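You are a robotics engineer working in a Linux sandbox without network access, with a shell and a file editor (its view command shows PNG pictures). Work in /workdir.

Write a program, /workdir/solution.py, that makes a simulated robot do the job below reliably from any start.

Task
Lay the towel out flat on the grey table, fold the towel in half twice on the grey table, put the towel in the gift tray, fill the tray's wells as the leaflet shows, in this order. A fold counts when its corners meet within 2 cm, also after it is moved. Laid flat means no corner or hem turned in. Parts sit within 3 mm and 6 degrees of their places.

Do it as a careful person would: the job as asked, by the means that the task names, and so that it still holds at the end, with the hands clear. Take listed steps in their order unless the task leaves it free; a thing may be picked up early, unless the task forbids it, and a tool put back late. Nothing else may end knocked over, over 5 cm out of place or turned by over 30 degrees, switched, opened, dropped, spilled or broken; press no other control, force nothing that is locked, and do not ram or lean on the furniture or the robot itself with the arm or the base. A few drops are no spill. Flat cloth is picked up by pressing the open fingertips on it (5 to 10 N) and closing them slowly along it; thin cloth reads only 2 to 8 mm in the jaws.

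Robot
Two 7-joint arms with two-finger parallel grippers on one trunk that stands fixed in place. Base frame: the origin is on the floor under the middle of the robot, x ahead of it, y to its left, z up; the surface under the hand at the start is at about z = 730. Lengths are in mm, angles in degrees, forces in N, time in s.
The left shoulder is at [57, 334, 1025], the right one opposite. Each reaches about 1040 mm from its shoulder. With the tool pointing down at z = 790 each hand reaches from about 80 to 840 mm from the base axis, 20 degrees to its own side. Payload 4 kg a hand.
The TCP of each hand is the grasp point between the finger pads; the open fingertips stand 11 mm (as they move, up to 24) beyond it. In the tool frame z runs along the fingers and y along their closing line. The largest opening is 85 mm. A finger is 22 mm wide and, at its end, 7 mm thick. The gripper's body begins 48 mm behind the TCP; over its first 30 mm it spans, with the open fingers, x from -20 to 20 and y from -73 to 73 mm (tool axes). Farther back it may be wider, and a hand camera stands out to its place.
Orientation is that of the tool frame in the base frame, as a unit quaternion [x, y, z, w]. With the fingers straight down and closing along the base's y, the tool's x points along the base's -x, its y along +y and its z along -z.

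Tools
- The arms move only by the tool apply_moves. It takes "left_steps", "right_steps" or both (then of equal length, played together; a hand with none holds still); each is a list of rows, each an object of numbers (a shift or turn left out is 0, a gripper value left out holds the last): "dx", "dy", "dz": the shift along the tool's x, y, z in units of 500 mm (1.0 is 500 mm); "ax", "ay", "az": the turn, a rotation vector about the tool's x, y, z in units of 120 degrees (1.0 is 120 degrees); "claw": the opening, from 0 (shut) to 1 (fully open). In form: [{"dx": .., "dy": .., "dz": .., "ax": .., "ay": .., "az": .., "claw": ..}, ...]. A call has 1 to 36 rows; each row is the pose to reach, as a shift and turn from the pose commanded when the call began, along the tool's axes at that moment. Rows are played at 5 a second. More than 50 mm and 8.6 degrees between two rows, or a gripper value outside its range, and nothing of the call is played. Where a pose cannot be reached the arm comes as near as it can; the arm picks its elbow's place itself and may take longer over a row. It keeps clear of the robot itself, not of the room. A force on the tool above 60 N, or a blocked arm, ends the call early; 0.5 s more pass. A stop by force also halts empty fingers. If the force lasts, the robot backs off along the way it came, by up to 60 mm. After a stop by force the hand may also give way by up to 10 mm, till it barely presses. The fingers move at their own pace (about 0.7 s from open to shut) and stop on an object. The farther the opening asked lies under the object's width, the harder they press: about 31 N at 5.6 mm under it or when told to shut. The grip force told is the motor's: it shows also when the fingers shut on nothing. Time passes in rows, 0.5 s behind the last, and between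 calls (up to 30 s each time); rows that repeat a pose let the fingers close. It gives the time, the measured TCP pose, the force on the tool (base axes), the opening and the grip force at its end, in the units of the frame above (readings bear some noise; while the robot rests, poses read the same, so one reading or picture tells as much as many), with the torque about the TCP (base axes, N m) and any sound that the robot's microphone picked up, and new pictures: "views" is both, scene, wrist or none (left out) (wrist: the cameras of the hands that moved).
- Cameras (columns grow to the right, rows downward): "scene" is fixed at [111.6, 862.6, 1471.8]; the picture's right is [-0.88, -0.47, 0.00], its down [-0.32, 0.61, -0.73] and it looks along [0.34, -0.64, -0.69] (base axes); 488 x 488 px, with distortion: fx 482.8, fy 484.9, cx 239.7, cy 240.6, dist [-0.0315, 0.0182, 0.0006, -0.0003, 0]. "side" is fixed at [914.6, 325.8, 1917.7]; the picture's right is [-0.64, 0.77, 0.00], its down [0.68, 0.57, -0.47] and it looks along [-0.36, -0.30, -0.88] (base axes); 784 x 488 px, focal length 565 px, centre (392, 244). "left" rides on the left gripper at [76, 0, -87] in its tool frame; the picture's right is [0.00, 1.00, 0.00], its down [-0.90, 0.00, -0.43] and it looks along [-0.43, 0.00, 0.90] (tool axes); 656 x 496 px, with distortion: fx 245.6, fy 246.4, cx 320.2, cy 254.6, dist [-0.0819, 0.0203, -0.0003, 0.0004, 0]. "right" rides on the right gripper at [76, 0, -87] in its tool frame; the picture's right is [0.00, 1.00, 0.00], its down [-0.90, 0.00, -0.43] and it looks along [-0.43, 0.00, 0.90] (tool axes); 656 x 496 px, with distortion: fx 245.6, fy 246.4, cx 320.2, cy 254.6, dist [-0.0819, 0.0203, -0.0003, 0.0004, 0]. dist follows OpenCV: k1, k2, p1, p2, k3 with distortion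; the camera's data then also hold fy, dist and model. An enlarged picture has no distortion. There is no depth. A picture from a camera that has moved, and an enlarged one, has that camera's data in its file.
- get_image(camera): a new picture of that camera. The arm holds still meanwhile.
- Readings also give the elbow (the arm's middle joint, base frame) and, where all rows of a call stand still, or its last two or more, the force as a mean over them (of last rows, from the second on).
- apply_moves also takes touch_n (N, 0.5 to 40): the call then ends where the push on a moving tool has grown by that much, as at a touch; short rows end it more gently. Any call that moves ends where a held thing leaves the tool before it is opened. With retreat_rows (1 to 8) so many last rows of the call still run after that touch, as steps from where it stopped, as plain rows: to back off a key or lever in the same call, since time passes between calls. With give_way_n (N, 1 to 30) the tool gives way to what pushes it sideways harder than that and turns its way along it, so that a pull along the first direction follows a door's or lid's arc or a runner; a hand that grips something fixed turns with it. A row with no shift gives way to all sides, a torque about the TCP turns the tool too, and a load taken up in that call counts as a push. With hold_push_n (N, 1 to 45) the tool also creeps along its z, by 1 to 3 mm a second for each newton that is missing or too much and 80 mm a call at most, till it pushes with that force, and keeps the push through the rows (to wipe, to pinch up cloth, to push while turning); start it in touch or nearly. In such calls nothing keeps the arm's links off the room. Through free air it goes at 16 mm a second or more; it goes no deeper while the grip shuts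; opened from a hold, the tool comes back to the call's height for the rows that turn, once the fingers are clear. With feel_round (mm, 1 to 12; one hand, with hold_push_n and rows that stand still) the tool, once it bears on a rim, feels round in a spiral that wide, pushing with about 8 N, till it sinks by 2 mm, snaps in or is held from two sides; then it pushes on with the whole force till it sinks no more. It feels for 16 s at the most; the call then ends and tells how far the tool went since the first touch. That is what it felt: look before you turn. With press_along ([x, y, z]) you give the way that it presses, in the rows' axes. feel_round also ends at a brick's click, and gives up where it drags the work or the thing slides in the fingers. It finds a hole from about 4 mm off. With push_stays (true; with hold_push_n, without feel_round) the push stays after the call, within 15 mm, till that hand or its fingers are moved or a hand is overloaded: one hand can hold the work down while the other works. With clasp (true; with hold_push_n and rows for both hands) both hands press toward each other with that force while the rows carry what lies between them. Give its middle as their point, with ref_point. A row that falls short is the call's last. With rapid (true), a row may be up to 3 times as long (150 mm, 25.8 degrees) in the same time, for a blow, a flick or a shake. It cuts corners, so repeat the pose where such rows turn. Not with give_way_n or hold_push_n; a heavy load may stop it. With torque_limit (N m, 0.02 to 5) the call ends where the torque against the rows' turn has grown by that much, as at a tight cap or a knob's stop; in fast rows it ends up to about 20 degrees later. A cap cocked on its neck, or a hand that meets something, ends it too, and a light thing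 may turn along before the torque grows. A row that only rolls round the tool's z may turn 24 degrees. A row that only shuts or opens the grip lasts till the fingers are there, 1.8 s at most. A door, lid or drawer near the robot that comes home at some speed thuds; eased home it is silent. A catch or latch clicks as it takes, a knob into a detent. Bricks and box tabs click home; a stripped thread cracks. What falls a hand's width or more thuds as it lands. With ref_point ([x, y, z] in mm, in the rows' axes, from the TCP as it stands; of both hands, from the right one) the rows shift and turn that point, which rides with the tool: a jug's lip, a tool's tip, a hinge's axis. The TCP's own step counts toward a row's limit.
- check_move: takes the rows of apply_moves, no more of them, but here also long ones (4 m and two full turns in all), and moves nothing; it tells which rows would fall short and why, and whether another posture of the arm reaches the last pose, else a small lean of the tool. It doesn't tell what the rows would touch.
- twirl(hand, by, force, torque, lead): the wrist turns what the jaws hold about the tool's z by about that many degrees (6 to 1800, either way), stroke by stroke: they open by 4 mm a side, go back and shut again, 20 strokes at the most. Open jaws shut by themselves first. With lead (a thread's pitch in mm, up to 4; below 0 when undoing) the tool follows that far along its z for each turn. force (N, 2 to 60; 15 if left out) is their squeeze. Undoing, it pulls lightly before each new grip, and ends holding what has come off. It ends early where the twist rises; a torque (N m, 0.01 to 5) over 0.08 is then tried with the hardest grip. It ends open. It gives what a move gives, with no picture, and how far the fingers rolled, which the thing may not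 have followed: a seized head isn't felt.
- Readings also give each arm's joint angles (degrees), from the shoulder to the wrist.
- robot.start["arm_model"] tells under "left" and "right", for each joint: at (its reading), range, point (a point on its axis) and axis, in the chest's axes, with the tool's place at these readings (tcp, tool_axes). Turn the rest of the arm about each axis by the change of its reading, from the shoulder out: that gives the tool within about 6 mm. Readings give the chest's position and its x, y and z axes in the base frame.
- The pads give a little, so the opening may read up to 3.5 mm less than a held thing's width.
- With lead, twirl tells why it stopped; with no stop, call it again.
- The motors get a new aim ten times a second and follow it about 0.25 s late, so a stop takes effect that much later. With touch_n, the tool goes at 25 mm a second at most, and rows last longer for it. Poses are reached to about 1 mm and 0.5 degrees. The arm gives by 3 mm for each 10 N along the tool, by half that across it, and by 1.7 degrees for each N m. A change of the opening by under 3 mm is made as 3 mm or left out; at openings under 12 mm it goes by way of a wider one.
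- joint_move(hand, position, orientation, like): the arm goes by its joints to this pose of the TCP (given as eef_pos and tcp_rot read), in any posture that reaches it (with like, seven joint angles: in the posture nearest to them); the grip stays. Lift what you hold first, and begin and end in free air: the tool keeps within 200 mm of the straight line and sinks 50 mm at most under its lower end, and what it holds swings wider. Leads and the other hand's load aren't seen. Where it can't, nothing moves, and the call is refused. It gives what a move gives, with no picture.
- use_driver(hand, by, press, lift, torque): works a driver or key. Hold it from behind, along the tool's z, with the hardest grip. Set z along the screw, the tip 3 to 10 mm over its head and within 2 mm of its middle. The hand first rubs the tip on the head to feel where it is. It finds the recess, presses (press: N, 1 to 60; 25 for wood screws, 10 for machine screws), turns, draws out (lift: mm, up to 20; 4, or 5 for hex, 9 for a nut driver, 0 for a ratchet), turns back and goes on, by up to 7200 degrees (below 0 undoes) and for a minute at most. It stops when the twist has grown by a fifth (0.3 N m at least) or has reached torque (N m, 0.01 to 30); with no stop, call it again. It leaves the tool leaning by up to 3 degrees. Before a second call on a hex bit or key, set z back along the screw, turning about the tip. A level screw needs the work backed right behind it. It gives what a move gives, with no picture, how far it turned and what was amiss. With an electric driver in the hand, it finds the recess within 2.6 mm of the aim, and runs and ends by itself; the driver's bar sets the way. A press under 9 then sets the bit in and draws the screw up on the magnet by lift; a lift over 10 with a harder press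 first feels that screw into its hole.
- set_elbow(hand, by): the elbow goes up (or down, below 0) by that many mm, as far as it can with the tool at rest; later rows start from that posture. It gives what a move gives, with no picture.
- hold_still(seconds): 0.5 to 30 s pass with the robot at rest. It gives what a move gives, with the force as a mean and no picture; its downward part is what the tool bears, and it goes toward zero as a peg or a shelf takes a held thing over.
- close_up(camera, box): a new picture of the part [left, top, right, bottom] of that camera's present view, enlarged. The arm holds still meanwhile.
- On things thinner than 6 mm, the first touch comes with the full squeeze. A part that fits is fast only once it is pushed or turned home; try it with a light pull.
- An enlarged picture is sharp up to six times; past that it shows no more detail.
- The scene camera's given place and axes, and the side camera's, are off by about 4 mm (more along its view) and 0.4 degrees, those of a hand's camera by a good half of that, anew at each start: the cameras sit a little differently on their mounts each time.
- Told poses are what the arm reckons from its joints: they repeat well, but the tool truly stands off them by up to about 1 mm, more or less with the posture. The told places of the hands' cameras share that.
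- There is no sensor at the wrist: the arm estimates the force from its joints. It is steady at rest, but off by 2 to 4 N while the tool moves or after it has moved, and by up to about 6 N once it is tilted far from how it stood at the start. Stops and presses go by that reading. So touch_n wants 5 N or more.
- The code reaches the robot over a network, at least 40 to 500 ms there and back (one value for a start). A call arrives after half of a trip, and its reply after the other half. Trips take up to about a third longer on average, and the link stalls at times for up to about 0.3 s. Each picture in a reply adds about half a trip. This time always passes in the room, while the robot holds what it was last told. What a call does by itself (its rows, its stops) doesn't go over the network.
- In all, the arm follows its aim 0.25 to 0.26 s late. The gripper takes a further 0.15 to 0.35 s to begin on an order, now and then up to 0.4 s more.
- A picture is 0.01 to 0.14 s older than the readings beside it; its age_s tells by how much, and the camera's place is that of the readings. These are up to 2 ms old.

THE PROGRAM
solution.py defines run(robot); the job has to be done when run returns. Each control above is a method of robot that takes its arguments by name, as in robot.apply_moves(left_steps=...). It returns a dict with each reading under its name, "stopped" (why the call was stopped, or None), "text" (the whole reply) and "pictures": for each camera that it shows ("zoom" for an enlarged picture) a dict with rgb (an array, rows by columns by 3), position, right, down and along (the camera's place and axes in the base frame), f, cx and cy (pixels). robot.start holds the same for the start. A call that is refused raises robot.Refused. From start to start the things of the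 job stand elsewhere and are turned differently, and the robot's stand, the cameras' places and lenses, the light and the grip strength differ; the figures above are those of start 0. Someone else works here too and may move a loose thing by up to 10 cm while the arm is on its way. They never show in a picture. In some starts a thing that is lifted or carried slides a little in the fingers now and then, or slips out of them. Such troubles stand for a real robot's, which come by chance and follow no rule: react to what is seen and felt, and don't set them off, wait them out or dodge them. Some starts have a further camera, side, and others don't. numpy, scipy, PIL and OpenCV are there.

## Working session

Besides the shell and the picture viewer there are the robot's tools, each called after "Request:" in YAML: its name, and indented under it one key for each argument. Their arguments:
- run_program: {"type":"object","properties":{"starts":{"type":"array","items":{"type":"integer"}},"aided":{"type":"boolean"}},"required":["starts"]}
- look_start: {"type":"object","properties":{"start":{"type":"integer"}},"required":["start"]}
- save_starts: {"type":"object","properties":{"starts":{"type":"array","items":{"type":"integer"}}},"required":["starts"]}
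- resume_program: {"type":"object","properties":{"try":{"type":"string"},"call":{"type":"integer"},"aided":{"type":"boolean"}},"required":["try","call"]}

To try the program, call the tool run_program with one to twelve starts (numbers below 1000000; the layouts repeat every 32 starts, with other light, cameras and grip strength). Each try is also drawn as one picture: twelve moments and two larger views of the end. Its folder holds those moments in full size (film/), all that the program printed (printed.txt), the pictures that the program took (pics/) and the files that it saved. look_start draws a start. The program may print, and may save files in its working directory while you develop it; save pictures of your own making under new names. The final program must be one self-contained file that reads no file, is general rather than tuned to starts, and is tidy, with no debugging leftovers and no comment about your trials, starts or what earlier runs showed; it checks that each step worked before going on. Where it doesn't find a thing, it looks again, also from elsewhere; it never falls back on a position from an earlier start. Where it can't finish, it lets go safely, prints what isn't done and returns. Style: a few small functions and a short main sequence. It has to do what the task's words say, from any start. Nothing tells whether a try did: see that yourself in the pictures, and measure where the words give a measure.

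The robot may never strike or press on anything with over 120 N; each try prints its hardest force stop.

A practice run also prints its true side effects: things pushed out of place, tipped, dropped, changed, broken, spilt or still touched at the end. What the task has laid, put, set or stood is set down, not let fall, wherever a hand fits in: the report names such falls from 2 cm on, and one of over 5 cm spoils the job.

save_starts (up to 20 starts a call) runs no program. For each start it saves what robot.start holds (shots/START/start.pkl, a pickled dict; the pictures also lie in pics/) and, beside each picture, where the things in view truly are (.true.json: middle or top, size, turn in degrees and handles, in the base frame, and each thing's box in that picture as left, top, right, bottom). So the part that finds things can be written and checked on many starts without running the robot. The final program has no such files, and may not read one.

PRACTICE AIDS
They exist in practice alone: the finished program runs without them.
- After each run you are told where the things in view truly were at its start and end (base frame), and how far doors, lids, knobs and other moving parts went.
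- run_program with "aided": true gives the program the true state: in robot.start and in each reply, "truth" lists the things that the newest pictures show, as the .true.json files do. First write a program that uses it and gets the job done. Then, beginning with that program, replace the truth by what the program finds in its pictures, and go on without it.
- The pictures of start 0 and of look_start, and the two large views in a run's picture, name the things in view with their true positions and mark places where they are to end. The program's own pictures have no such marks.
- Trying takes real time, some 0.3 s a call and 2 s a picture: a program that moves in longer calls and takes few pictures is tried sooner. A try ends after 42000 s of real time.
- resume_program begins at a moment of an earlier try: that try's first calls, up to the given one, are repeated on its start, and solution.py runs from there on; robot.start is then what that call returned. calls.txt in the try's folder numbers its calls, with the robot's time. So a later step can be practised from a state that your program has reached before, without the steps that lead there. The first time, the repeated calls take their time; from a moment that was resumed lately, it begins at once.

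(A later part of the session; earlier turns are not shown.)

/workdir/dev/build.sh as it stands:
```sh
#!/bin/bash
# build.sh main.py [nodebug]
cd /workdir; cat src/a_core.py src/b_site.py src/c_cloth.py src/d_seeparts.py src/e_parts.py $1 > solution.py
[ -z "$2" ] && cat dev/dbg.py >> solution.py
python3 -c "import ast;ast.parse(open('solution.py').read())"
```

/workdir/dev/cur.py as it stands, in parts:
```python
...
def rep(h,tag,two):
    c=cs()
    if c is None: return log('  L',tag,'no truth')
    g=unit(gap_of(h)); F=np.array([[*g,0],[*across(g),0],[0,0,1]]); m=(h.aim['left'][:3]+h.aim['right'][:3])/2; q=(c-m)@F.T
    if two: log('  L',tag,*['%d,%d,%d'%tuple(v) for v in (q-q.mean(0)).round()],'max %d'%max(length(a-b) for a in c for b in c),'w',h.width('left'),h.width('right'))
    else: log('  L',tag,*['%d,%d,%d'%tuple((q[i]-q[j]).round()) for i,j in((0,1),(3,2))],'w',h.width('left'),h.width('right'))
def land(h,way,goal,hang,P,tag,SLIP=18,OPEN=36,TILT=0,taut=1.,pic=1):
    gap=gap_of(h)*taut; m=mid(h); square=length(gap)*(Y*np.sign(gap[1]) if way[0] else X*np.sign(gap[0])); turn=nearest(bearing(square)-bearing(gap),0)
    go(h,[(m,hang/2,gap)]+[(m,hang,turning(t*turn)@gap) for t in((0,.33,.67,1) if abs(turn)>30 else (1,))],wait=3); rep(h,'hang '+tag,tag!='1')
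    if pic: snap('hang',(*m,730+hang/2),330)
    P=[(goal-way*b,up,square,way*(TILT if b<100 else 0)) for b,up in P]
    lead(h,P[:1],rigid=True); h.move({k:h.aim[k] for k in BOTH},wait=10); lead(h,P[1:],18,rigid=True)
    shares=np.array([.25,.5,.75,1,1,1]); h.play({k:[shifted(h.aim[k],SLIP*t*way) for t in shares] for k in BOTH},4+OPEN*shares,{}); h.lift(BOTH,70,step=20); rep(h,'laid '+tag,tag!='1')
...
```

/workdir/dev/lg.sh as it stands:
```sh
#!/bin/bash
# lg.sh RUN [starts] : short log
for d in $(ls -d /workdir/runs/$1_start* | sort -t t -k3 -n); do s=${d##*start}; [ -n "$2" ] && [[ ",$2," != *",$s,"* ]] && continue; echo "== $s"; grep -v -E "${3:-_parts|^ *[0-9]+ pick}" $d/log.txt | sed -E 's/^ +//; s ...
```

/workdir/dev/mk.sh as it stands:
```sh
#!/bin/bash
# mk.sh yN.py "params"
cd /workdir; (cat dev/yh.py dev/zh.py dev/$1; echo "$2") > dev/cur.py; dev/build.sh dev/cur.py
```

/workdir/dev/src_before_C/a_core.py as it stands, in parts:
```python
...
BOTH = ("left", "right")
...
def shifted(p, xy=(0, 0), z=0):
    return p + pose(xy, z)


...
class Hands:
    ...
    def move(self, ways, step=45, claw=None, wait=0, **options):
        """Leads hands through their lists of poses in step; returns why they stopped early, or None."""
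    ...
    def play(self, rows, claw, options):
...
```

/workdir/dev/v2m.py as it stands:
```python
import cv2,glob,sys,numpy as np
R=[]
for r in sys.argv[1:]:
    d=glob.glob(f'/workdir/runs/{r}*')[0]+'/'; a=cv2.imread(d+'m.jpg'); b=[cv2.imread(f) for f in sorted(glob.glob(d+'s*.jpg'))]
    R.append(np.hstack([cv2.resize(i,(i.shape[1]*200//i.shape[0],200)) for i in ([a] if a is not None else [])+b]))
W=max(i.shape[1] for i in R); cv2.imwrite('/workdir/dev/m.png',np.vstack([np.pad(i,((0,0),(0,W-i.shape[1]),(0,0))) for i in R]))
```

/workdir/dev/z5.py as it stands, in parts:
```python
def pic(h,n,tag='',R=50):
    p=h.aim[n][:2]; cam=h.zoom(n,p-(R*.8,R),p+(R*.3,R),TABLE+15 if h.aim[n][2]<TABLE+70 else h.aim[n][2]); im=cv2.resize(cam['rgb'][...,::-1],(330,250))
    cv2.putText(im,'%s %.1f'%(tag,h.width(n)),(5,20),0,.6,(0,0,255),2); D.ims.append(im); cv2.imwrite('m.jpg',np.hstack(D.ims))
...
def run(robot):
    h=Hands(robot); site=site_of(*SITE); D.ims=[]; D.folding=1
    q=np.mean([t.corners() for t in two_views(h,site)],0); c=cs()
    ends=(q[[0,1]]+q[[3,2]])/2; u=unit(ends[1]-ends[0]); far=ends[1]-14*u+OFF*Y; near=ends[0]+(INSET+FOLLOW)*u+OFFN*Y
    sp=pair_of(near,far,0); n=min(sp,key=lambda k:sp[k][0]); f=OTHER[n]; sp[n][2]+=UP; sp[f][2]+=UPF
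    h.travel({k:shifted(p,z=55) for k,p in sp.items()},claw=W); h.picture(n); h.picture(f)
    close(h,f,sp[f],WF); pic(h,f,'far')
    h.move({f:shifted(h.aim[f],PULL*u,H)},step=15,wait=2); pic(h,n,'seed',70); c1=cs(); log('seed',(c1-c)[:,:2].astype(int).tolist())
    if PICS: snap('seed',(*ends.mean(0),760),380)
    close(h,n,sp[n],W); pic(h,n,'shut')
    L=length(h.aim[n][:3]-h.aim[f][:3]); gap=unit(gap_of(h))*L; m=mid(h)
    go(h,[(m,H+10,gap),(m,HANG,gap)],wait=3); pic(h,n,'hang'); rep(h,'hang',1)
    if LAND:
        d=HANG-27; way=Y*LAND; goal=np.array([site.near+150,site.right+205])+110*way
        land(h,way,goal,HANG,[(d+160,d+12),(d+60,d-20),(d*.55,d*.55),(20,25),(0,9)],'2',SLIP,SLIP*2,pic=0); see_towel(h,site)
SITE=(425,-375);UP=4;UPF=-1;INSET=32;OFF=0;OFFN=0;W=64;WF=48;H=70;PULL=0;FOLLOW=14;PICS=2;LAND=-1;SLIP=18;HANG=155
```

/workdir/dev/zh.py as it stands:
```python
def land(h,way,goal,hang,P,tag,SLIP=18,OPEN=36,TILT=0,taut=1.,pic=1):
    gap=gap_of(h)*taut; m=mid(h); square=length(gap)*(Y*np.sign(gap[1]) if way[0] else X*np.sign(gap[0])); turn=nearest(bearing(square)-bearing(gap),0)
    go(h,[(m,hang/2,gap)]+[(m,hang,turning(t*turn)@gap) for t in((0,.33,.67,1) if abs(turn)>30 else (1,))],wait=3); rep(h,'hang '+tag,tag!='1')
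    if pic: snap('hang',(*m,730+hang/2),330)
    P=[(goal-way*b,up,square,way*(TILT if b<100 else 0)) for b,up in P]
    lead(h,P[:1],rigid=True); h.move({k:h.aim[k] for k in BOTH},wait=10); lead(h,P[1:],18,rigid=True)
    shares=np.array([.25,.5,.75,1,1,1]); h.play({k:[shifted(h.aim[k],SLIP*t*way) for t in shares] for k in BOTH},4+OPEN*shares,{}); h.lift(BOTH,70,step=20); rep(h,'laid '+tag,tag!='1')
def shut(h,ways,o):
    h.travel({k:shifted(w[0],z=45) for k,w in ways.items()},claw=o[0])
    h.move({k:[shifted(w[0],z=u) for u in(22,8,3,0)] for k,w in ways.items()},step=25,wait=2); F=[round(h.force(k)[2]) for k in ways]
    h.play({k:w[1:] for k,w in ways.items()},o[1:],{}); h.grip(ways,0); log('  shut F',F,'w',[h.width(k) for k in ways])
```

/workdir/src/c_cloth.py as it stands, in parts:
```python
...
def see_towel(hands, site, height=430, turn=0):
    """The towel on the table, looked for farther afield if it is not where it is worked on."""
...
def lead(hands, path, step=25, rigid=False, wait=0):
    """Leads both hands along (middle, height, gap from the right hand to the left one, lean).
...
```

Request:
resume_program:
  try: "050_start6"
  call: 127
  aided: true

```text
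start 6: the program ran to its end; ended at 404 s after 42 calls; force stops 0; side effects: none; picture: runs/088_start6/film.png
truly, at the start (base frame, mm): towel middle [497.0, -68.0, 756.0], its own corners [[511.0, 44.0, 731.0], [452.0, -47.0, 731.0], [393.0, -111.0, 743.0], [596.0, -40.0, 731.0]], 21% lying open; grey table top [565.0, -45.0, 730.0], turned -90.0 degrees; gift tray top [425.0, -349.0, 735.0], turned -90.0 degrees; cedar block middle [326.0, 319.0, 752.0], turned -8.0 degrees; cedar block middle [380.0, 304.0, 752.0], turned 8.0 degrees; soap bar middle [298.0, 372.0, 752.0], turned 112.0 degrees; teal mending spool middle [658.0, 248.0, 753.0], turned 84.0 degrees; yellow mending spool middle [512.0, 356.0, 753.0], turned -8.0 degrees; cream mending spool middle [717.0, 111.0, 753.0], turned 107.0 degrees; gift tray leaflet middle [734.0, -264.0, 863.0], turned -79.0 degrees; gift tray middle [425.0, -375.0, 745.0], turned -90.0 degrees
truly, at the end (base frame, mm): towel middle [372.0, -87.0, 735.0], its own corners [[267.0, -25.0, 736.0], [270.0, -24.0, 732.0], [267.0, -26.0, 731.0], [267.0, -42.0, 731.0]], 26% lying open; grey table top [565.0, -45.0, 730.0], turned -90.0 degrees; gift tray top [425.0, -349.0, 735.0], turned -90.0 degrees; cedar block middle [391.0, 387.0, 752.0], turned 3.0 degrees; cedar block middle [570.0, 417.0, 752.0], turned 23.0 degrees; soap bar middle [298.0, 372.0, 752.0], turned 112.0 degrees; teal mending spool middle [658.0, 248.0, 753.0], turned 84.0 degrees; yellow mending spool middle [512.0, 356.0, 753.0], turned -8.0 degrees; cream mending spool middle [717.0, 111.0, 753.0], turned 107.0 degrees; gift tray middle [425.0, -375.0, 745.0], turned -90.0 degrees; stretcher middle [480.0, -632.0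, 747.0], turned 0.0 degrees; hand wheel middle [300.0, -660.0, 761.0], turned 90.0 degrees; gift tray leaflet middle [734.0, -264.0, 863.0], turned -79.0 degrees; loom beam middle [474.0, -690.0, 743.0], turned -90.0 degrees
```

```bash
cd /workdir; dev/lg.sh 088; python3 dev/v2m.py 088; dev/lg.sh 084 22 "_parts|stretch|survey|site" | cut -c1-100 | head -50
```

```text
== 6
330 views #5 [211,299,205,301] open 0.51 -3,4 0,-8 skew [7.9,5.8] true 6.0
353 close right 4.3
356 seed [[35,-7],[34,-8],[31,5],[31,5]]
369 close left 4.0
374 L hang 7,-23,2 -3,3,2 2,5,-5 -5,14,2 max 38 w 4.0 4.3
379 L hang 2 3,-22,1 -3,3,3 4,6,-6 -4,13,1 max 35 w 4.0 4.3
397 L laid 2 1,-4,4 -2,-5,0 1,-3,-2 1,13,-2 max 18 w 40.0 40.3
403 s04 0.26 [203,154,210,150] blunt 6 open 0.26 -1,4 2,5 -1,3 -1,-13 max 18 over [1.5,-0.5]
403 END real 299
== 22
44 grasp failed left [501.1,325.9,748.0,179.0,0.0,0.0] 52.4
186 s20 0.20 [101,149,158,300] blunt 63 open 0.20 
186 hem 0.00 span 247
200 pinch l(556,149) w 3.2 r(550,-47) w 4.9
240 s21 0.47 [417,477,256,332] blunt 220 open 0.47 
240 hem 0.80 span 387
255 pinch l(601,305) w 4.0 r(463,-5) w 2.3
276 s22 0.76 [266,389,201,377] blunt 8 open 0.77 
276 hem 0.75 span 387
289 pinch l(428,304) w 2.9 r(365,-53) w 2.9
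300 to edge
307 s23 0.77 [234,400,235,396] blunt 2 open 0.84 
316 draw_in
320 s24 0.96 [295,398,290,400] blunt 2 open 0.99 
320 hem 0.80 span 397
333 pinch l(358,305) w 2.9 r(354,-69) w 3.2
344 to edge
351 s25 0.76 [236,399,229,397] blunt 2 open 0.82 
360 draw_in
364 s26 0.96 [295,397,285,403] blunt 2 open 0.98 
364 hem 0.72 span 397
377 pinch l(362,303) w 2.9 r(354,-72) w 2.3
388 to edge
396 s27 0.78 [235,402,235,398] blunt 2 open 0.82 
404 draw_in
408 s28 0.96 [294,401,291,403] blunt 3 open 0.98 
408 hem 0.80 span 398
421 pinch l(580,302) w 3.6 r(580,-69) w 3.6
439 s29 0.84 [270,375,243,404] blunt 7 open 0.88 
439 hem 0.78 span 399
452 pinch l(380,292) w 2.3 r(380,-81) w 2.9
463 to edge
471 s30 0.76 [227,397,229,398] blunt 3 open 0.81 
480 draw_in
484 s31 0.95 [292,397,289,403] blunt 4 open 0.98 
484 hem 0.72 span 395
496 pinch l(361,304) w 2.9 r(357,-69) w 2.9
507 to edge
515 s32 0.78 [236,401,231,399] blunt 4 open 0.83 
524 draw_in
528 s33 0.97 [294,411,292,404] blunt 4 open 0.99 
539 views #224 [292,404,291,403] open 0.99 
553 pinch l(597,119) w 2.9 r(333,116) w 10.8
560 s36 0.90 [290,385,289,369] blunt 4 open 0.90 
560 hem 0.80 span 361
573 pinch l(351,284) w 3.2 r(344,-54) w 2.9
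584 to edge
591 s37 0.78 [235,401,230,397] blunt 3 open 0.83 
600 draw_in
```

View /workdir/dev/m.png

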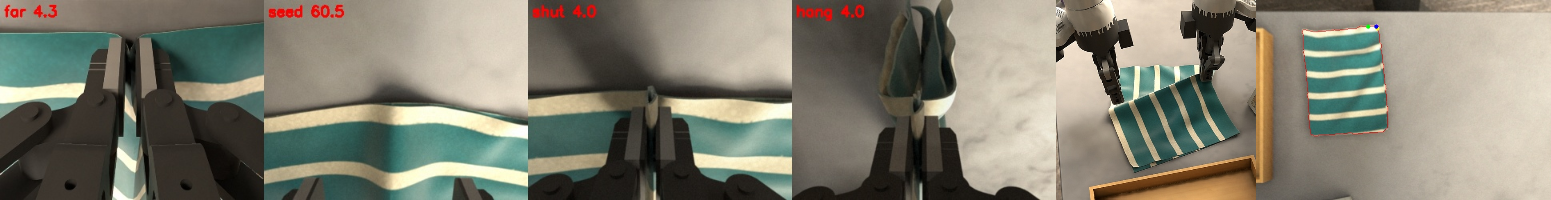

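```bash
cd /workdir; python3 - <<'E'
s=open('dev/z5.py').read()
s=s.replace("""        land(h,way,goal,HANG,[(d+160,d+12),(d+60,d-20),(d*.55,d*.55),(20,25),(0,9)],'2',SLIP,SLIP*2,pic=0); see_towel(h,site)""",
"""        goal[1]=site.right+GY; sq=L*X*np.sign(gap[0])
        P=[(goal-way*b,up,sq,-way*TILT*t) for b,up,t in((d+130,d+12,0),(d+50,d-20,0),(d*.55+10,d*.55,.5),(35,25,1),(15,12,1),(0,LOW,1))]
        lead(h,P[:1],rigid=True,wait=10); lead(h,P[1:],18,rigid=True); rep(h,'low',1)
        if PICS: pic(h,n,'low')
        sh=np.array([.25,.5,.75,1,1,1]); h.play({k:[shifted(h.aim[k],SLIP*t*way,RISE*t) for t in sh] for k in BOTH},4+OPEN*sh,{})
        h.move({k:shifted(h.aim[k],way*TILT,60) for k in BOTH},step=20); rep(h,'laid',1); see_towel(h,site)""")
s+="H=65;PULL=0;INSET=19;UP=8;W=60;FOLLOW=10;PICS=1;GY=150;TILT=35;LOW=10;RISE=8;OPEN=24\n"
open('dev/z5.py','w').write(s)
E
dev/mk.sh z5.py ""; python3 - <<'E'
import glob,pickle,numpy as np
for d in sorted(glob.glob('/workdir/runs/084_*')):
    o=[];seen=set()
    for f in sorted(glob.glob(d+'/s*_towel.pkl')):
        t=[t for t in pickle.load(open(f,'rb'))['truth'] or [] if t['name']=='towel']
        if t and t[0]['lies_open']>.96:
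            c=np.array(t[0]['own_corners']); k=tuple(np.linalg.norm(c-np.roll(c,-1,0),axis=1).round().astype(int).tolist())
            if k not in seen: seen.add(k); o.append('%d/%d,%d/%d'%(k[0],k[2],k[1],k[3]))
    print(d[-7:],*o[:7])
E
```

```text
start10 405/410,293/294
start14 407/416,294/296 414/412,296/295 402/408,285/288 402/409,284/287 401/410,284/289 401/411,282/291 389/417,280/292
start16 404/413,294/296 406/413,294/280 407/413,296/280
start18 413/412,293/296 412/396,293/289 412/409,294/284 412/409,293/290 407/412,293/294 414/413,293/292
start20 412/413,297/294 410/405,293/290
start21 404/410,293/294 408/409,294/294 393/409,268/294 396/413,271/291 398/414,272/293 396/415,276/292 414/394,293/274
start22 410/414,296/287 410/415,296/282 412/412,295/289 406/411,295/289 408/412,295/290 410/408,295/288 411/410,295/289
start24 411/405,291/294 412/409,294/293
start26 405/412,294/296 376/401,263/284 377/402,265/281 381/403,265/280 386/401,264/277 409/381,282/266 408/384,285/268
start28 415/407,293/293 411/409,293/292 412/412,295/294 412/402,291/293 411/408,294/294
_start5 412/405,289/296 416/402,295/293 412/409,261/294 406/413,292/294 387/415,263/296 391/416,266/295 410/396,285/291
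_start7
```

Request:
resume_program:
  try: "050_start6"
  call: 127
  aided: true

```text
start 6: the program ran to its end; ended at 396 s after 39 calls; force stops 0; side effects: none; picture: runs/089_start6/film.png
truly, at the start (base frame, mm): towel middle [497.0, -68.0, 756.0], its own corners [[511.0, 44.0, 731.0], [452.0, -47.0, 731.0], [393.0, -111.0, 743.0], [596.0, -40.0, 731.0]], 21% lying open; grey table top [565.0, -45.0, 730.0], turned -90.0 degrees; gift tray top [425.0, -349.0, 735.0], turned -90.0 degrees; cedar block middle [326.0, 319.0, 752.0], turned -8.0 degrees; cedar block middle [380.0, 304.0, 752.0], turned 8.0 degrees; soap bar middle [298.0, 372.0, 752.0], turned 112.0 degrees; teal mending spool middle [658.0, 248.0, 753.0], turned 84.0 degrees; yellow mending spool middle [512.0, 356.0, 753.0], turned -8.0 degrees; cream mending spool middle [717.0, 111.0, 753.0], turned 107.0 degrees; gift tray leaflet middle [734.0, -264.0, 863.0], turned -79.0 degrees; gift tray middle [425.0, -375.0, 745.0], turned -90.0 degrees
truly, at the end (base frame, mm): towel middle [378.0, -24.0, 734.0], its own corners [[276.0, 46.0, 739.0], [282.0, 49.0, 733.0], [280.0, 51.0, 731.0], [277.0, 30.0, 731.0]], 26% lying open; grey table top [565.0, -45.0, 730.0], turned -90.0 degrees; gift tray top [425.0, -349.0, 735.0], turned -90.0 degrees; cedar block middle [391.0, 387.0, 752.0], turned 3.0 degrees; cedar block middle [570.0, 417.0, 752.0], turned 23.0 degrees; soap bar middle [298.0, 372.0, 752.0], turned 112.0 degrees; teal mending spool middle [658.0, 248.0, 753.0], turned 84.0 degrees; yellow mending spool middle [512.0, 356.0, 753.0], turned -8.0 degrees; cream mending spool middle [717.0, 111.0, 753.0], turned 107.0 degrees; gift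 tray middle [425.0, -375.0, 745.0], turned -90.0 degrees; stretcher middle [480.0, -632.0, 747.0], turned 0.0 degrees; hand wheel middle [300.0, -660.0, 761.0], turned 90.0 degrees; gift tray leaflet middle [734.0, -264.0, 863.0], turned -79.0 degrees; loom beam middle [474.0, -690.0, 743.0], turned -90.0 degrees
```

```bash
cd /workdir; dev/lg.sh 089; python3 dev/v2m.py 089
```

```text
== 6
330 views #5 [212,299,205,301] open 0.51 -3,4 0,-8 skew [7.9,6.6] true 6.0
353 close right 4.3
356 seed [[35,-8],[34,-9],[32,6],[32,6]]
368 close left 3.6
373 L hang 0,-24,0 -3,3,0 3,5,-8 1,15,7 max 39 w 3.6 4.3
384 L low 4,-2,5 -4,-5,0 -2,-6,-2 2,14,-2 max 20 w 3.6 4.0
389 L laid 3,-2,6 -3,-5,0 -1,-7,-2 2,14,-2 max 21 w 28.4 28.4
396 s04 0.27 [206,154,213,155] blunt 5 open 0.26 -3,2 3,5 1,7 -2,-14 max 21 over [0.0,3.0]
396 END real 257
```

View /workdir/dev/m.png

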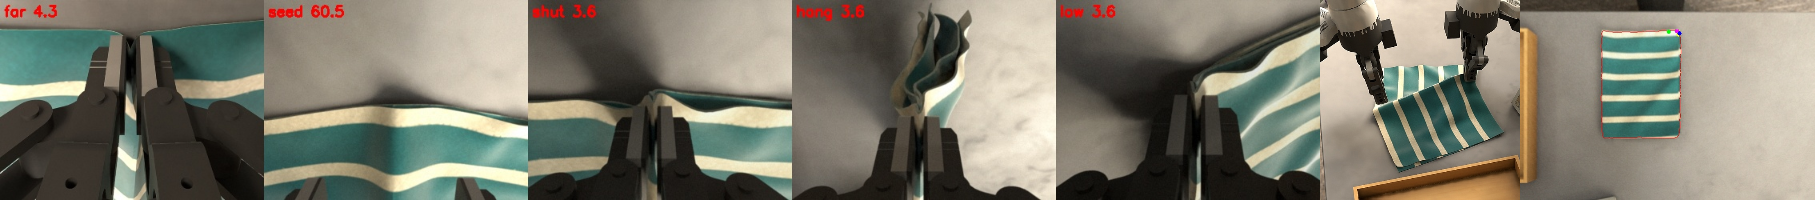

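```bash
cd /workdir; ls; ls dev | head -100; wc -l src/*; cat src/c_cloth.py
```

```text
dev
pics
runs
shots
solution.py
src
start0
base.py
build.sh
cn.py
cn2.py
cn3.py
cn_034.pkl
cn_049.pkl
cur.py
dbg.py
e1.py
e2.py
e3.py
e4.py
e5.py
fl.py
hm.pkl
hm.py
hm2.py
hm3.py
kin.py
lg.sh
m.png
m1.png
m2.png
mk.sh
mksol.sh
mkt.sh
mont.py
rc.py
rows.py
se.py
sh.sh
shear.py
sol.py
src_before_B
src_before_C
summ.py
summ.txt
summ2.py
t1.py
t2.py
t3.py
t4.py
t5.py
t6.py
t7.py
t8.py
t9.py
tm.py
v1.py
v2.py
v2m.py
w1.py
x1.py
x10.py
x11.py
x12.py
x13.py
x14.py
x15.py
x16.py
x17.py
x2.py
x3.py
x4.py
x5.py
x6.py
x7.py
x8.py
x9.py
xh.py
y1.py
y10.py
y2.py
y3.py
y4.py
y5.py
y6.py
y7.py
y8.py
y9.py
yh.py
z1.py
z2.py
z3.py
z4.py
z5.py
zh.py
  325 src/a_core.py
  118 src/b_site.py
  447 src/c_cloth.py
  143 src/d_seeparts.py
  289 src/e_parts.py
   33 src/f_main.py
 1355 total
# ---------------------------------------------------------------- seeing the towel

TOWEL = np.array([293, 410])
CORNERS = np.array([[-1, -1], [1, -1], [1, 1], [-1, 1]])


class Towel:
    """The towel's outline on a level plane."""

    def __init__(self, cam, low, high, z=TABLE + 3):
        self.plan = Plan(cam, low, high, z)
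        maps = tints(self.plan.rgb)
        self.teal = morph((maps[1] < -.3) & (maps[2] > -.25) & self.plan.seen, cv2.MORPH_OPEN, 1)
        bodies = blobs(morph(self.teal, cv2.MORPH_CLOSE, 11), 3000)
        self.mask = None
        if bodies:
            self.trace(bodies[0], maps)

    def trace(self, body, maps):
        """Adds the pale stripes and hems to the teal body."""
        around = morph(body, cv2.MORPH_DILATE, 30)
        table = ~morph(body, cv2.MORPH_DILATE, 12) & (abs(maps[1:]) < .2).all(0)
        _, red, blue = (image - blurred(image * table, 20) / (blurred(table, 20) + 1e-6) for image in maps)
        narrow = morph(maps[0], cv2.MORPH_TOPHAT, 12)
        stripes = (narrow > .13) & (maps[0] > .12) | (narrow - blue > .17) & (blue < -.05) & (narrow > .03)
        mask = around & ((red < -.17) & (blue > -.25) | stripes & (blue > -.35) & (red < .15))
        mask = morph(morph(mask, cv2.MORPH_CLOSE, 3), cv2.MORPH_OPEN, 2) | morph(body, cv2.MORPH_ERODE, 4)
        self.body, self.mask = body, ndimage.binary_fill_holes(blobs(mask)[0])
        self.ring = self.plan.places(outline(self.mask))
        self.middle = self.plan.xy[self.mask].mean(0)
        self.share = self.mask.sum() / TOWEL.prod()
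        dy, dx = np.gradient(blurred(self.teal, 1.5))
        ways = (dx + 1j * dy) ** 2 * morph(self.mask, cv2.MORPH_ERODE, 5)
        self.grain = [blurred(part, 7) for part in (ways.real, ways.imag, abs(ways))]

    def spot(self, site, tip, along, depth):
        """Where to pinch close to a tip so that both fingers, closing across a way, bear on cloth."""
        grid = np.dstack(np.meshgrid(np.arange(-34, 35), np.arange(-34, 35)))
        patch = (abs(grid @ along) < 13) & (abs(grid @ across(along)) < 31)
        cover = cv2.filter2D(self.mask.astype(np.float32), -1, patch / patch.sum())
        x, y = np.moveaxis(self.plan.xy, -1, 0)
        free = self.mask & (x > site.near + 15) & (x < site.far) & (y > site.right + 28 + 22 * abs(along[0]))
        merit = cover - .008 * abs(length(self.plan.xy - tip) - depth) + 9 * free
        return self.plan.xy.reshape(-1, 2)[merit.argmax()]

    def tips(self):
        return cv2.approxPolyDP(cv2.convexHull(self.ring.astype(np.float32)), 5, True)[:, 0].astype(float)

    def hem_share(self, tips):
        """How much of the line between two tips the stripes meet squarely, as they do a long hem that lies on top."""
        along = unit(tips[1] - tips[0])
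        band = np.linspace(*tips, 40)[:, None] + np.outer(np.arange(-24, 25, 6), across(along))
        real, imag, total = (self.plan.at(image, band) for image in self.grain)
        return (((real - 1j * imag) * (along @ (1, 1j)) ** 2).real > .75 * total + .001).any(1).mean()

    def corners(self):
        """Where the sides of a four-sided outline meet, from the near right corner on by the far right one."""
        frame = turning(nearest(cv2.minAreaRect(self.ring.astype(np.float32))[2], 0, 90))
        corners = []
        for signs in CORNERS:
            local = self.ring @ frame * signs
            away, lines = local.max(0) - local, []
            for k in (0, 1):
                side = (away[:, k] > np.maximum(away[:, 1 - k], 15)) & (away[:, k] < 100) & (away[:, 1 - k] < 70)
                lines.append(cv2.fitLine(self.ring[side].astype(np.float32), cv2.DIST_L1, 0, .01, .01).reshape(2, 2)
                             if side.sum() > 10 else np.array([frame[:, k], self.middle]))
            normals = np.array([across(way) for way, _ in lines])
            corners.append(np.linalg.lstsq(normals, [n @ line[1] for n, line in zip(normals, lines)], rcond=None)[0])
        return np.array(corners)

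    def is_oblong(self, size, under, over, sharp=12):
        """Whether the outline has four sharp corners and sides of about these lengths."""
        corners = self.corners()
        excess = length(corners - np.roll(corners, -1, 0)) - np.tile(size, 2)
        blunt = max(length(self.ring - corner).min() for corner in corners)
        return -under < excess.min() and excess.max() < over and blunt < sharp

    def overhangs(self):
        """How far a folded towel stands out past its top layer's first pale band, on the right and on the left."""
        right, left = self.corners()[[0, 3]]
        inward, pale, found = np.outer(np.arange(-4, 42), across(unit(right - left))), self.mask & ~self.teal, []
        for end, other in ((right, left), (left, right)):
            along = end + np.outer(np.arange(-12, 38, .5), unit(other - end))
            bands = ndimage.uniform_filter1d(self.plan.at(pale, along[:, None] + inward), 5, axis=1)
            first = np.argmax(bands[64:].mean(0) - .004 * np.arange(len(inward)))
            found.append((bands[:, first] < .5).sum() / 2 - 12)
        return np.array(found)

    def skew(self):
        """How far left of the lower layer the top one ends, when the towel is folded once."""
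        seen = self.overhangs() @ (1, -1)
        return (seen + np.sign(seen) * max(0, length(np.subtract(*self.corners()[[0, 3]])) - TOWEL[0] - 2)) / 2


def see_towel(hands, site, height=430, turn=0):
    """The towel on the table, looked for farther afield if it is not where it is worked on."""
    for wider, aside in ((0, 0), (90, 0), (90, 220)):
        low, high = (site.near - 20, site.right - 30 + aside), (site.far + 30 + wider, site.right + 550 + aside)
        towel = Towel(hands.look("left" if low[1] > -275 else "right", low, high, height, turn=turn), low, high)
        if towel.mask is not None:
            return towel
    raise Failed("the towel was not found on the table")


def two_views(hands, site):
    """The towel as seen with the hand turned both ways, which evens out how its camera is mounted."""
    return [see_towel(hands, site, 480, turn) for turn in (-90, 90)]


def best_tips(towel, side):
    """The two tips that likeliest end a long hem, rather on a given side, and how much of that hem shows.

    Where no hem shows, they are the tips farthest apart.
    """
    pairs = [np.array(tips) for tips in itertools.combinations(towel.tips(), 2)]
    spans = np.array([length(first - second) for first, second in pairs])
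    shown = np.array([towel.hem_share(tips) for tips in pairs]) * (spans > 240)
    sides = (np.mean(pairs, axis=1) - towel.middle) @ side
    k = np.argmax(np.minimum(shown, .8) - abs(spans - 405) / 400 + sides / 3000 - (shown < .4))
    return (pairs[k], shown[k]) if shown[k] >= .4 else (pairs[spans.argmax()], 0)


# ---------------------------------------------------------------- handling the towel

def on_cloth(hand, xy, up, yaw, lean=(0, 0)):
    """The pose with both fingertips this far above the table; it leans only across their closing line."""
    p = in_reach(hand, pose(xy, TABLE + up, yaw, lean), heading(yaw))
    return shifted(p, z=6 * np.sin(np.radians(length(p[4:]))))


def pair_of(first, second, up, bound_for=None):
    """Poses for the hands at two places, closing across the line between them; close together, they keep back to back."""
    out, y = unit(first - second), (first + (second if bound_for is None else bound_for))[1]
    if (out[1] if abs(out[1]) > .35 else out[0] * y) < 0:
        first, second, out = second, first, -out
    span, poses = length(first - second), {}
    for hand, xy, way in (("left", first, -out), ("right", second, out)):
        easy = easy_yaw(hand, xy)
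        yaw = nearest(bearing(way), easy)
        if span > 240 or abs(yaw - easy) > 165:
            yaw = nearest(yaw, easy + (nearest(bearing(out), 90) - 90) / 2, 180)
        poses[hand] = on_cloth(hand, xy, up, yaw, 7 * way * (span < 170))
    return poses


def holding(hands):
    return [hand for hand in BOTH if 1 < hands.width(hand) < 15]


def closing(spot, openings, scoop):
    """Poses that keep the fingertips on the cloth as they shut; to scoop along a way, one finger rests at the spot."""
    for k, opening in enumerate(openings):
        short = np.hypot(57, 5.5) - np.sqrt(57 ** 2 - (opening / 2 - 5.5) ** 2)     # parted fingers reach less far
        tilt = min(3.5 / (opening + 7), .17) * length(scoop)
        shift = -scoop * opening / 2 if scoop.any() else k % 2 * 1.5 * heading(spot[3])
        yield spot + pose(shift, -short - tilt * opening / 2, 0, np.degrees(tilt) * scoop)


def pinch(hands, spots, opening=48, scoop=0 * X):
    """Presses the fingertips on the cloth and shuts them slowly; returns whether all these hands hold it."""
    openings = np.linspace(opening, 0, opening // 4 + 1)
    ways = {hand: list(closing(spot, openings, scoop)) for hand, spot in spots.items()}
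    if hands.travel({hand: shifted(way[0], z=45) for hand, way in ways.items()}, claw=opening):
        return False
    if hands.move({hand: [shifted(way[0], z=up) for up in (22, 8, 3, 0)] for hand, way in ways.items()}, step=25, wait=2):
        return False
    hands.play({hand: way[1:] for hand, way in ways.items()}, openings[1:], {})
    hands.grip(spots, 0)
    return set(spots) <= set(holding(hands))


def let_go(hands, which, opening=40):
    hands.move({hand: hands.aim[hand] for hand in which}, claw=opening)
    hands.lift([hand for hand in which if hands.aim[hand][2] < TABLE + 200], 70, step=25)


def take_tips(hands, site, towel, tips):
    for depth, up in ((0, -1.5), (35, -3)):
        spots = pair_of(*(towel.spot(site, tip, unit(tips[0] - tips[1]), depth) for tip in tips), up)
        if length(spots["left"][:2] - spots["right"][:2]) < 120 or not all(map(reaches, BOTH, spots.values())):
            return False
        if pinch(hands, spots):
            return True
        let_go(hands, BOTH)
    return False


def gap_of(hands):
    return hands.aim["left"][:2] - hands.aim["right"][:2]


def middle_of(hands):
    return (hands.aim["left"][:2] + hands.aim["right"][:2]) / 2


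def lead(hands, path, step=25, rigid=False, wait=0):
    """Leads both hands along (middle, height, gap from the right hand to the left one, lean).

    Led rigidly, they keep their leans along the gap.
    """
    ways, before = {hand: [] for hand in BOTH}, unit(gap_of(hands))
    for (middle, up, gap, lean), hand in itertools.product(path, BOTH):
        yaw = hands.aim[hand][3] + nearest(bearing(gap) - bearing(before), 0)
        own = hands.aim[hand][4:] @ before if rigid else -7 * SIDE[hand] * (length(gap) < 170)
        p = pose(middle + SIDE[hand] * gap / 2, TABLE + up, yaw, lean + own * unit(gap))
        ways[hand].append(in_reach(hand, in_reach(hand, p, across(unit(gap)))))
    return hands.move(ways, step=step, wait=wait)


def hang_up(hands, site):
    """Lifts the towel clear of the table, with the hands side by side."""
    gap, middle = gap_of(hands), middle_of(hands)
    turn = nearest(90 - bearing(gap), 0)
    return lead(hands, [(middle + t * (site.middle - middle), 100 + 250 * t, turning(t * turn) @ gap, 0 * X)
                        for t in (0, .33, .67, 1)], 35)


def stretch(hands, most):
    """Parts the hands step by step till the cloth begins to pull."""
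    pulls = []
    while length(gap_of(hands)) < most and len(holding(hands)) == 2:
        if hands.move({hand: shifted(hands.aim[hand], 6 * SIDE[hand] * Y) for hand in BOTH}, wait=1):
            return
        pulls.append((hands.force("right") - hands.force("left"))[1] / 2)
        D.pulls.append('%d:%.1f'%(length(gap_of(hands)),pulls[-1]))
        if pulls[-1] > np.median(pulls) + 2.5:
            return


def lay_down(hands, site, to_edge):
    """Draws the hanging towel out on the table; the hem that hangs over the near edge cannot stay turned in."""
    gap = gap_of(hands)
    y = max(site.middle[1], min(site.right + 50 + gap[1] / 2, 345))
    if to_edge:
        path = ((340, 315, 0, 0), (340, 305, 0, 0), (340, 304, 0, 0), (330, 295, 0, 0), (240, 255, 0, 0), (150, 175, 0, 0),
                (15, 25, 0, -12), (-10, 14, 0, -15))
    else:
        path = ((-25, 320, 0, 0), (-25, 240, 0, 0), (-25, 235, 0, 0), (70, 215, 0, 0), (283, 15, 0, 0), (303, 3, 40, 0))
    return lead(hands, [(np.array([site.near + x, y]), up, gap - slack * Y, lean * X) for x, up, slack, lean in path], 30)


def trail(hands, site, hand):
    """Lets the towel hang from one hand and lays it down, so that the corner that hung lowest comes to lie bare."""
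    way, yaw = -SIDE[hand] * Y, nearest(90, easy_yaw(hand, site.middle), 180)
    path = [in_reach(hand, pose(site.middle + on * way, TABLE + up, yaw))
            for on, up in ((-230, 490), (-215, 420), (-140, 330), (150, 20), (170, 3))]
    let_go(hands, [OTHER[hand]])
    hands.travel({hand: hands.aim[hand], **hands.out_of_way(hand, path[-1][1])})
    hands.move({hand: path}, step=30)


def set_down(hands, site):
    """Lets go of the towel, lowering it onto the free table first if it hangs."""
    held = holding(hands)
    if any(hands.aim[hand][1] < site.right + 20 for hand in held):
        hands.lift(held, 80, step=20)
        by = site.right + 60 - min(hands.aim[hand][1] for hand in held)
        hands.move({hand: in_reach(hand, pose(hands.aim[hand][:2] + by * Y, *hands.aim[hand][2:4])) for hand in held}, step=20)
    if any(hands.aim[hand][2] > TABLE + 20 for hand in held):
        hands.move({hand: in_reach(hand, pose(np.maximum(hands.aim[hand][:2], (site.near + 60, site.right + 40)),
                                              TABLE + 12, hands.aim[hand][3])) for hand in held}, step=20)
    let_go(hands, BOTH)


def shake_out(hands, site, towel):
    """Takes as few layers as it can at the near left tip and lets the others fall open."""
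    tip = max(towel.tips(), key=lambda tip: tip[1] - 2 * tip[0])
    xy = towel.spot(site, tip, Y, 0)
    hand = "left" if xy[1] > -200 else "right"
    for up in (11, 8.5, 6, 3.5, 1, -2):
        if pinch(hands, {hand: on_cloth(hand, xy, up, nearest(90, easy_yaw(hand, xy), 180))}):
            trail(hands, site, hand)
            break
    set_down(hands, site)


def spread(hands, site, towel, tips, whole_hem):
    """Lifts the towel by two tips, draws them apart and lays it down."""
    if not take_tips(hands, site, towel, tips):
        return shake_out(hands, site, see_towel(hands, site))
    to_edge = whole_hem and (towel.middle - tips[0]) @ across(gap_of(hands)) < 0
    if not hang_up(hands, site):
        stretch(hands, length(gap_of(hands)) + 5 if whole_hem else 445)
    if len(holding(hands)) == 2 and not lay_down(hands, site, to_edge):
        return let_go(hands, BOTH)
    if holding(hands):
        trail(hands, site, min(holding(hands), key=hands.width))
    set_down(hands, site)


def draw_in(hands, site, towel):
    """Slides a towel that hangs over the near edge onto the table, pressing on its far corners."""
    inner = towel.plan.xy[morph(towel.mask, cv2.MORPH_ERODE, 24)]
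    spots = np.array([inner[np.argmax(inner @ (1, side))] for side in (.8, -.8)])
    if length(spots[0] - spots[1]) < 150:
        spots = towel.middle + np.array([75 * Y, -75 * Y])
    goals = spots + np.outer(np.clip(site.far - 42 - spots[:, 0], 5, 140), X)
    path = [pair_of(*xy, up) for xy, up in ((spots, 30), (spots, 15), (spots, 5), (spots, -2), (goals, -2), (goals, 15))]
    hands.travel(path[0], TABLE + 60, claw=30)
    hands.move({hand: [step[hand] for step in path[1:]] for hand in BOTH}, step=15)


def on_table(hands, site):
    """A view of the towel, after drawing in what hangs over the near edge."""
    towel = see_towel(hands, site)
    for _ in range(2):
        if towel.ring[:, 0].min() < site.near + 8 and towel.ring[:, 0].max() < site.far - 25:
            draw_in(hands, site, towel)
            towel = see_towel(hands, site)
    return towel


def lay_flat(hands, site):
    """Spreads the towel pass by pass, and shakes it out where that leads nowhere."""
    blind = nearly = 0
    for _ in range(40):
        towel = on_table(hands, site)
        if towel.is_oblong(TOWEL, 9, 20, sharp=9):
            return
        tips, shown = best_tips(towel, X if nearly == 2 else -X)
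        blind, nearly = 0 if shown else blind + 1, nearly + (towel.share > .85)
        if blind > 2 or nearly > 4 or towel.is_oblong(TOWEL[::-1] / 2, 25, 35, sharp=20):
            shake_out(hands, site, towel)
            blind = nearly = 0
        else:
            spread(hands, site, towel, tips, shown >= .6 and towel.share > .55 and length(tips[0] - tips[1]) > 340)
    raise Failed("the towel would not lie flat")


def draw_out(hands, way, goal, hang, path, step=18):
    """Lifts the pinched towel till it hangs, and draws it out along a way, the crease to a goal.

    The path gives distances before the goal, with heights. Returns whether both hands still hold the towel.
    """
    gap, middle = 1.01 * gap_of(hands), middle_of(hands)
    square = length(gap) * across(way) * np.sign(across(way) @ (unit(gap) + Y / 2))
    turn = nearest(bearing(square) - bearing(gap), 0)
    rising = [(middle, hang / 2, gap, 0 * X)]
    rising += [(middle, hang, turning(t * turn) @ gap, 0 * X) for t in (0, .33, .67, 1)]
    landing = [(goal - way * back, up, square, 0 * X) for back, up in path]
    stopped = lead(hands, rising + landing[:1], rigid=True, wait=10) or lead(hands, landing[1:], step, rigid=True)
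    return not stopped and len(holding(hands)) == 2


def slip_off(hands, by):
    """Opens the fingers while the hands move on, so that they do not push the crease back."""
    shares = np.array([.25, .5, .75, 1, 1, 1])
    hands.play({hand: [shifted(hands.aim[hand], t * by) for t in shares] for hand in BOTH}, 4 + 2 * length(by) * shares, {})
    hands.lift(BOTH, 70, step=20)


def middle_line(views, aside=0):
    """Two places just inside the near and the far hem, halfway along them; the near one may be set aside."""
    corners = np.mean([towel.corners() for towel in views], axis=0)
    ends = (corners[[0, 1]] + corners[[3, 2]]) / 2
    along = unit(ends[1] - ends[0])
    return ends[0] + 14 * along + aside * across(along), ends[1] - 14 * along


def first_fold(hands, site):
    """Halves the towel's length; its ends go down past the table's edge first, so that they cannot turn in."""
    goal = np.array([site.far - 65, site.right + 190])
    edge = goal[0] - site.near
    if not pinch(hands, pair_of(*middle_line(two_views(hands, site)), -.5)) or max(map(hands.width, BOTH)) > 6:
        return False
    if not draw_out(hands, X, goal, 227, ((edge + 25, 217), (edge + 25, 155), (edge - 60, 145), (20, 25), (0, 9))):
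        return False
    slip_off(hands, 18 * X)
    return True


def second_fold(hands, site, views):
    """Halves the towel's width; returns the way that the new crease faces, or None.

    The outer layer comes out short on the side where the lower layer stands out. Drawing the towel out shortens
    the half that lies below, so that side is laid on top.
    """
    skew = np.mean([towel.skew() for towel in views])
    way = Y * np.copysign(1, skew)
    goal = np.array([site.near + 150, site.right + 205]) + 110 * way
    if not pinch(hands, pair_of(*middle_line(views, -skew / 2 - way[1]), 0), 84):
        return None
    if not draw_out(hands, way, goal, 137, ((270, 122), (170, 90), (60, 60), (20, 25), (0, 9))):
        return None
    slip_off(hands, 30 * way)
    return way


def to_tray(hands, site, way):
    """Scoops up the last crease, which faces this way, lifts the towel over the rim and draws it out in the tray."""
    site.measure_tray(hands, 0)
    near, far = see_towel(hands, site).corners()[[3, 2] if way[1] > 0 else [0, 1]]
    along, goal = unit(far - near), site.in_tray(BED - 15 * X + 32 * way)
    inward = -way[1] * across(along)
    if pinch(hands, pair_of(near + 16 * along + 56 * inward, far - 14 * along + 56 * inward, .5, goal), 68, inward):
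        path = ((130, 150), (115, 105), (60, 60), (15, 30), (0, 19))
        if draw_out(hands, turning(site.tray[2]) @ way, goal, 160, path, 15):
            hands.move({hand: hands.aim[hand] for hand in BOTH}, claw=70, wait=2)
            hands.lift(BOTH, 90, step=20)
    set_down(hands, site)
    return lies_in_tray(hands, site)


def fold_and_pack(hands, site):
    """Folds the flat towel twice and puts it in the tray; returns whether every step came out well."""
    if not first_fold(hands, site):
        return False
    views = two_views(hands, site)
    way = second_fold(hands, site, views) if views[0].is_oblong(TOWEL[::-1] / (2, 1), 9, 18) else None
    if way is None or not see_towel(hands, site).is_oblong(TOWEL[::-1] / 2, 12, 20):
        return False
    if to_tray(hands, site, way):
        return True
    out_of_tray(hands, site)
    return False


def towel_at_tray(hands, site):
    middle = site.in_tray(BED)
    return Towel(hands.look("right", middle - 180, middle + 180, 330), middle - 180, middle + 180, TRAY_FLOOR + 8)


def lies_in_tray(hands, site):
    towel = towel_at_tray(hands, site)
    if towel.mask is None:
        return False
    body = site.from_tray(towel.plan.xy[towel.body]) - BED
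    sides = np.sort(cv2.minAreaRect(body.astype(np.float32))[1])
    D.sides = sides, abs(body).max(0)
    return (abs(body).max(0) < (142, 120)).all() and (sides > (130, 168)).all() and (sides < (172, 228)).all()


def out_of_tray(hands, site):
    """Lifts a towel that lies badly in the tray, or on its rim, back onto the table."""
    towel = towel_at_tray(hands, site)
    if towel.mask is not None:
        places = towel.plan.xy[morph(towel.body, cv2.MORPH_ERODE, 8)]
        places = places[(abs(site.from_tray(places) - BED) < (95, 85)).all(-1)]
        if len(places):
            xy = places[places[:, 1].argmax()]
            if any(pinch(hands, {"right": on_cloth("right", xy, up, -90)}) for up in (10, 6)):
                hands.lift(["right"], 300, step=25)
                trail(hands, site, "right")
            set_down(hands, site)
            site.measure_tray(hands, 0)
```

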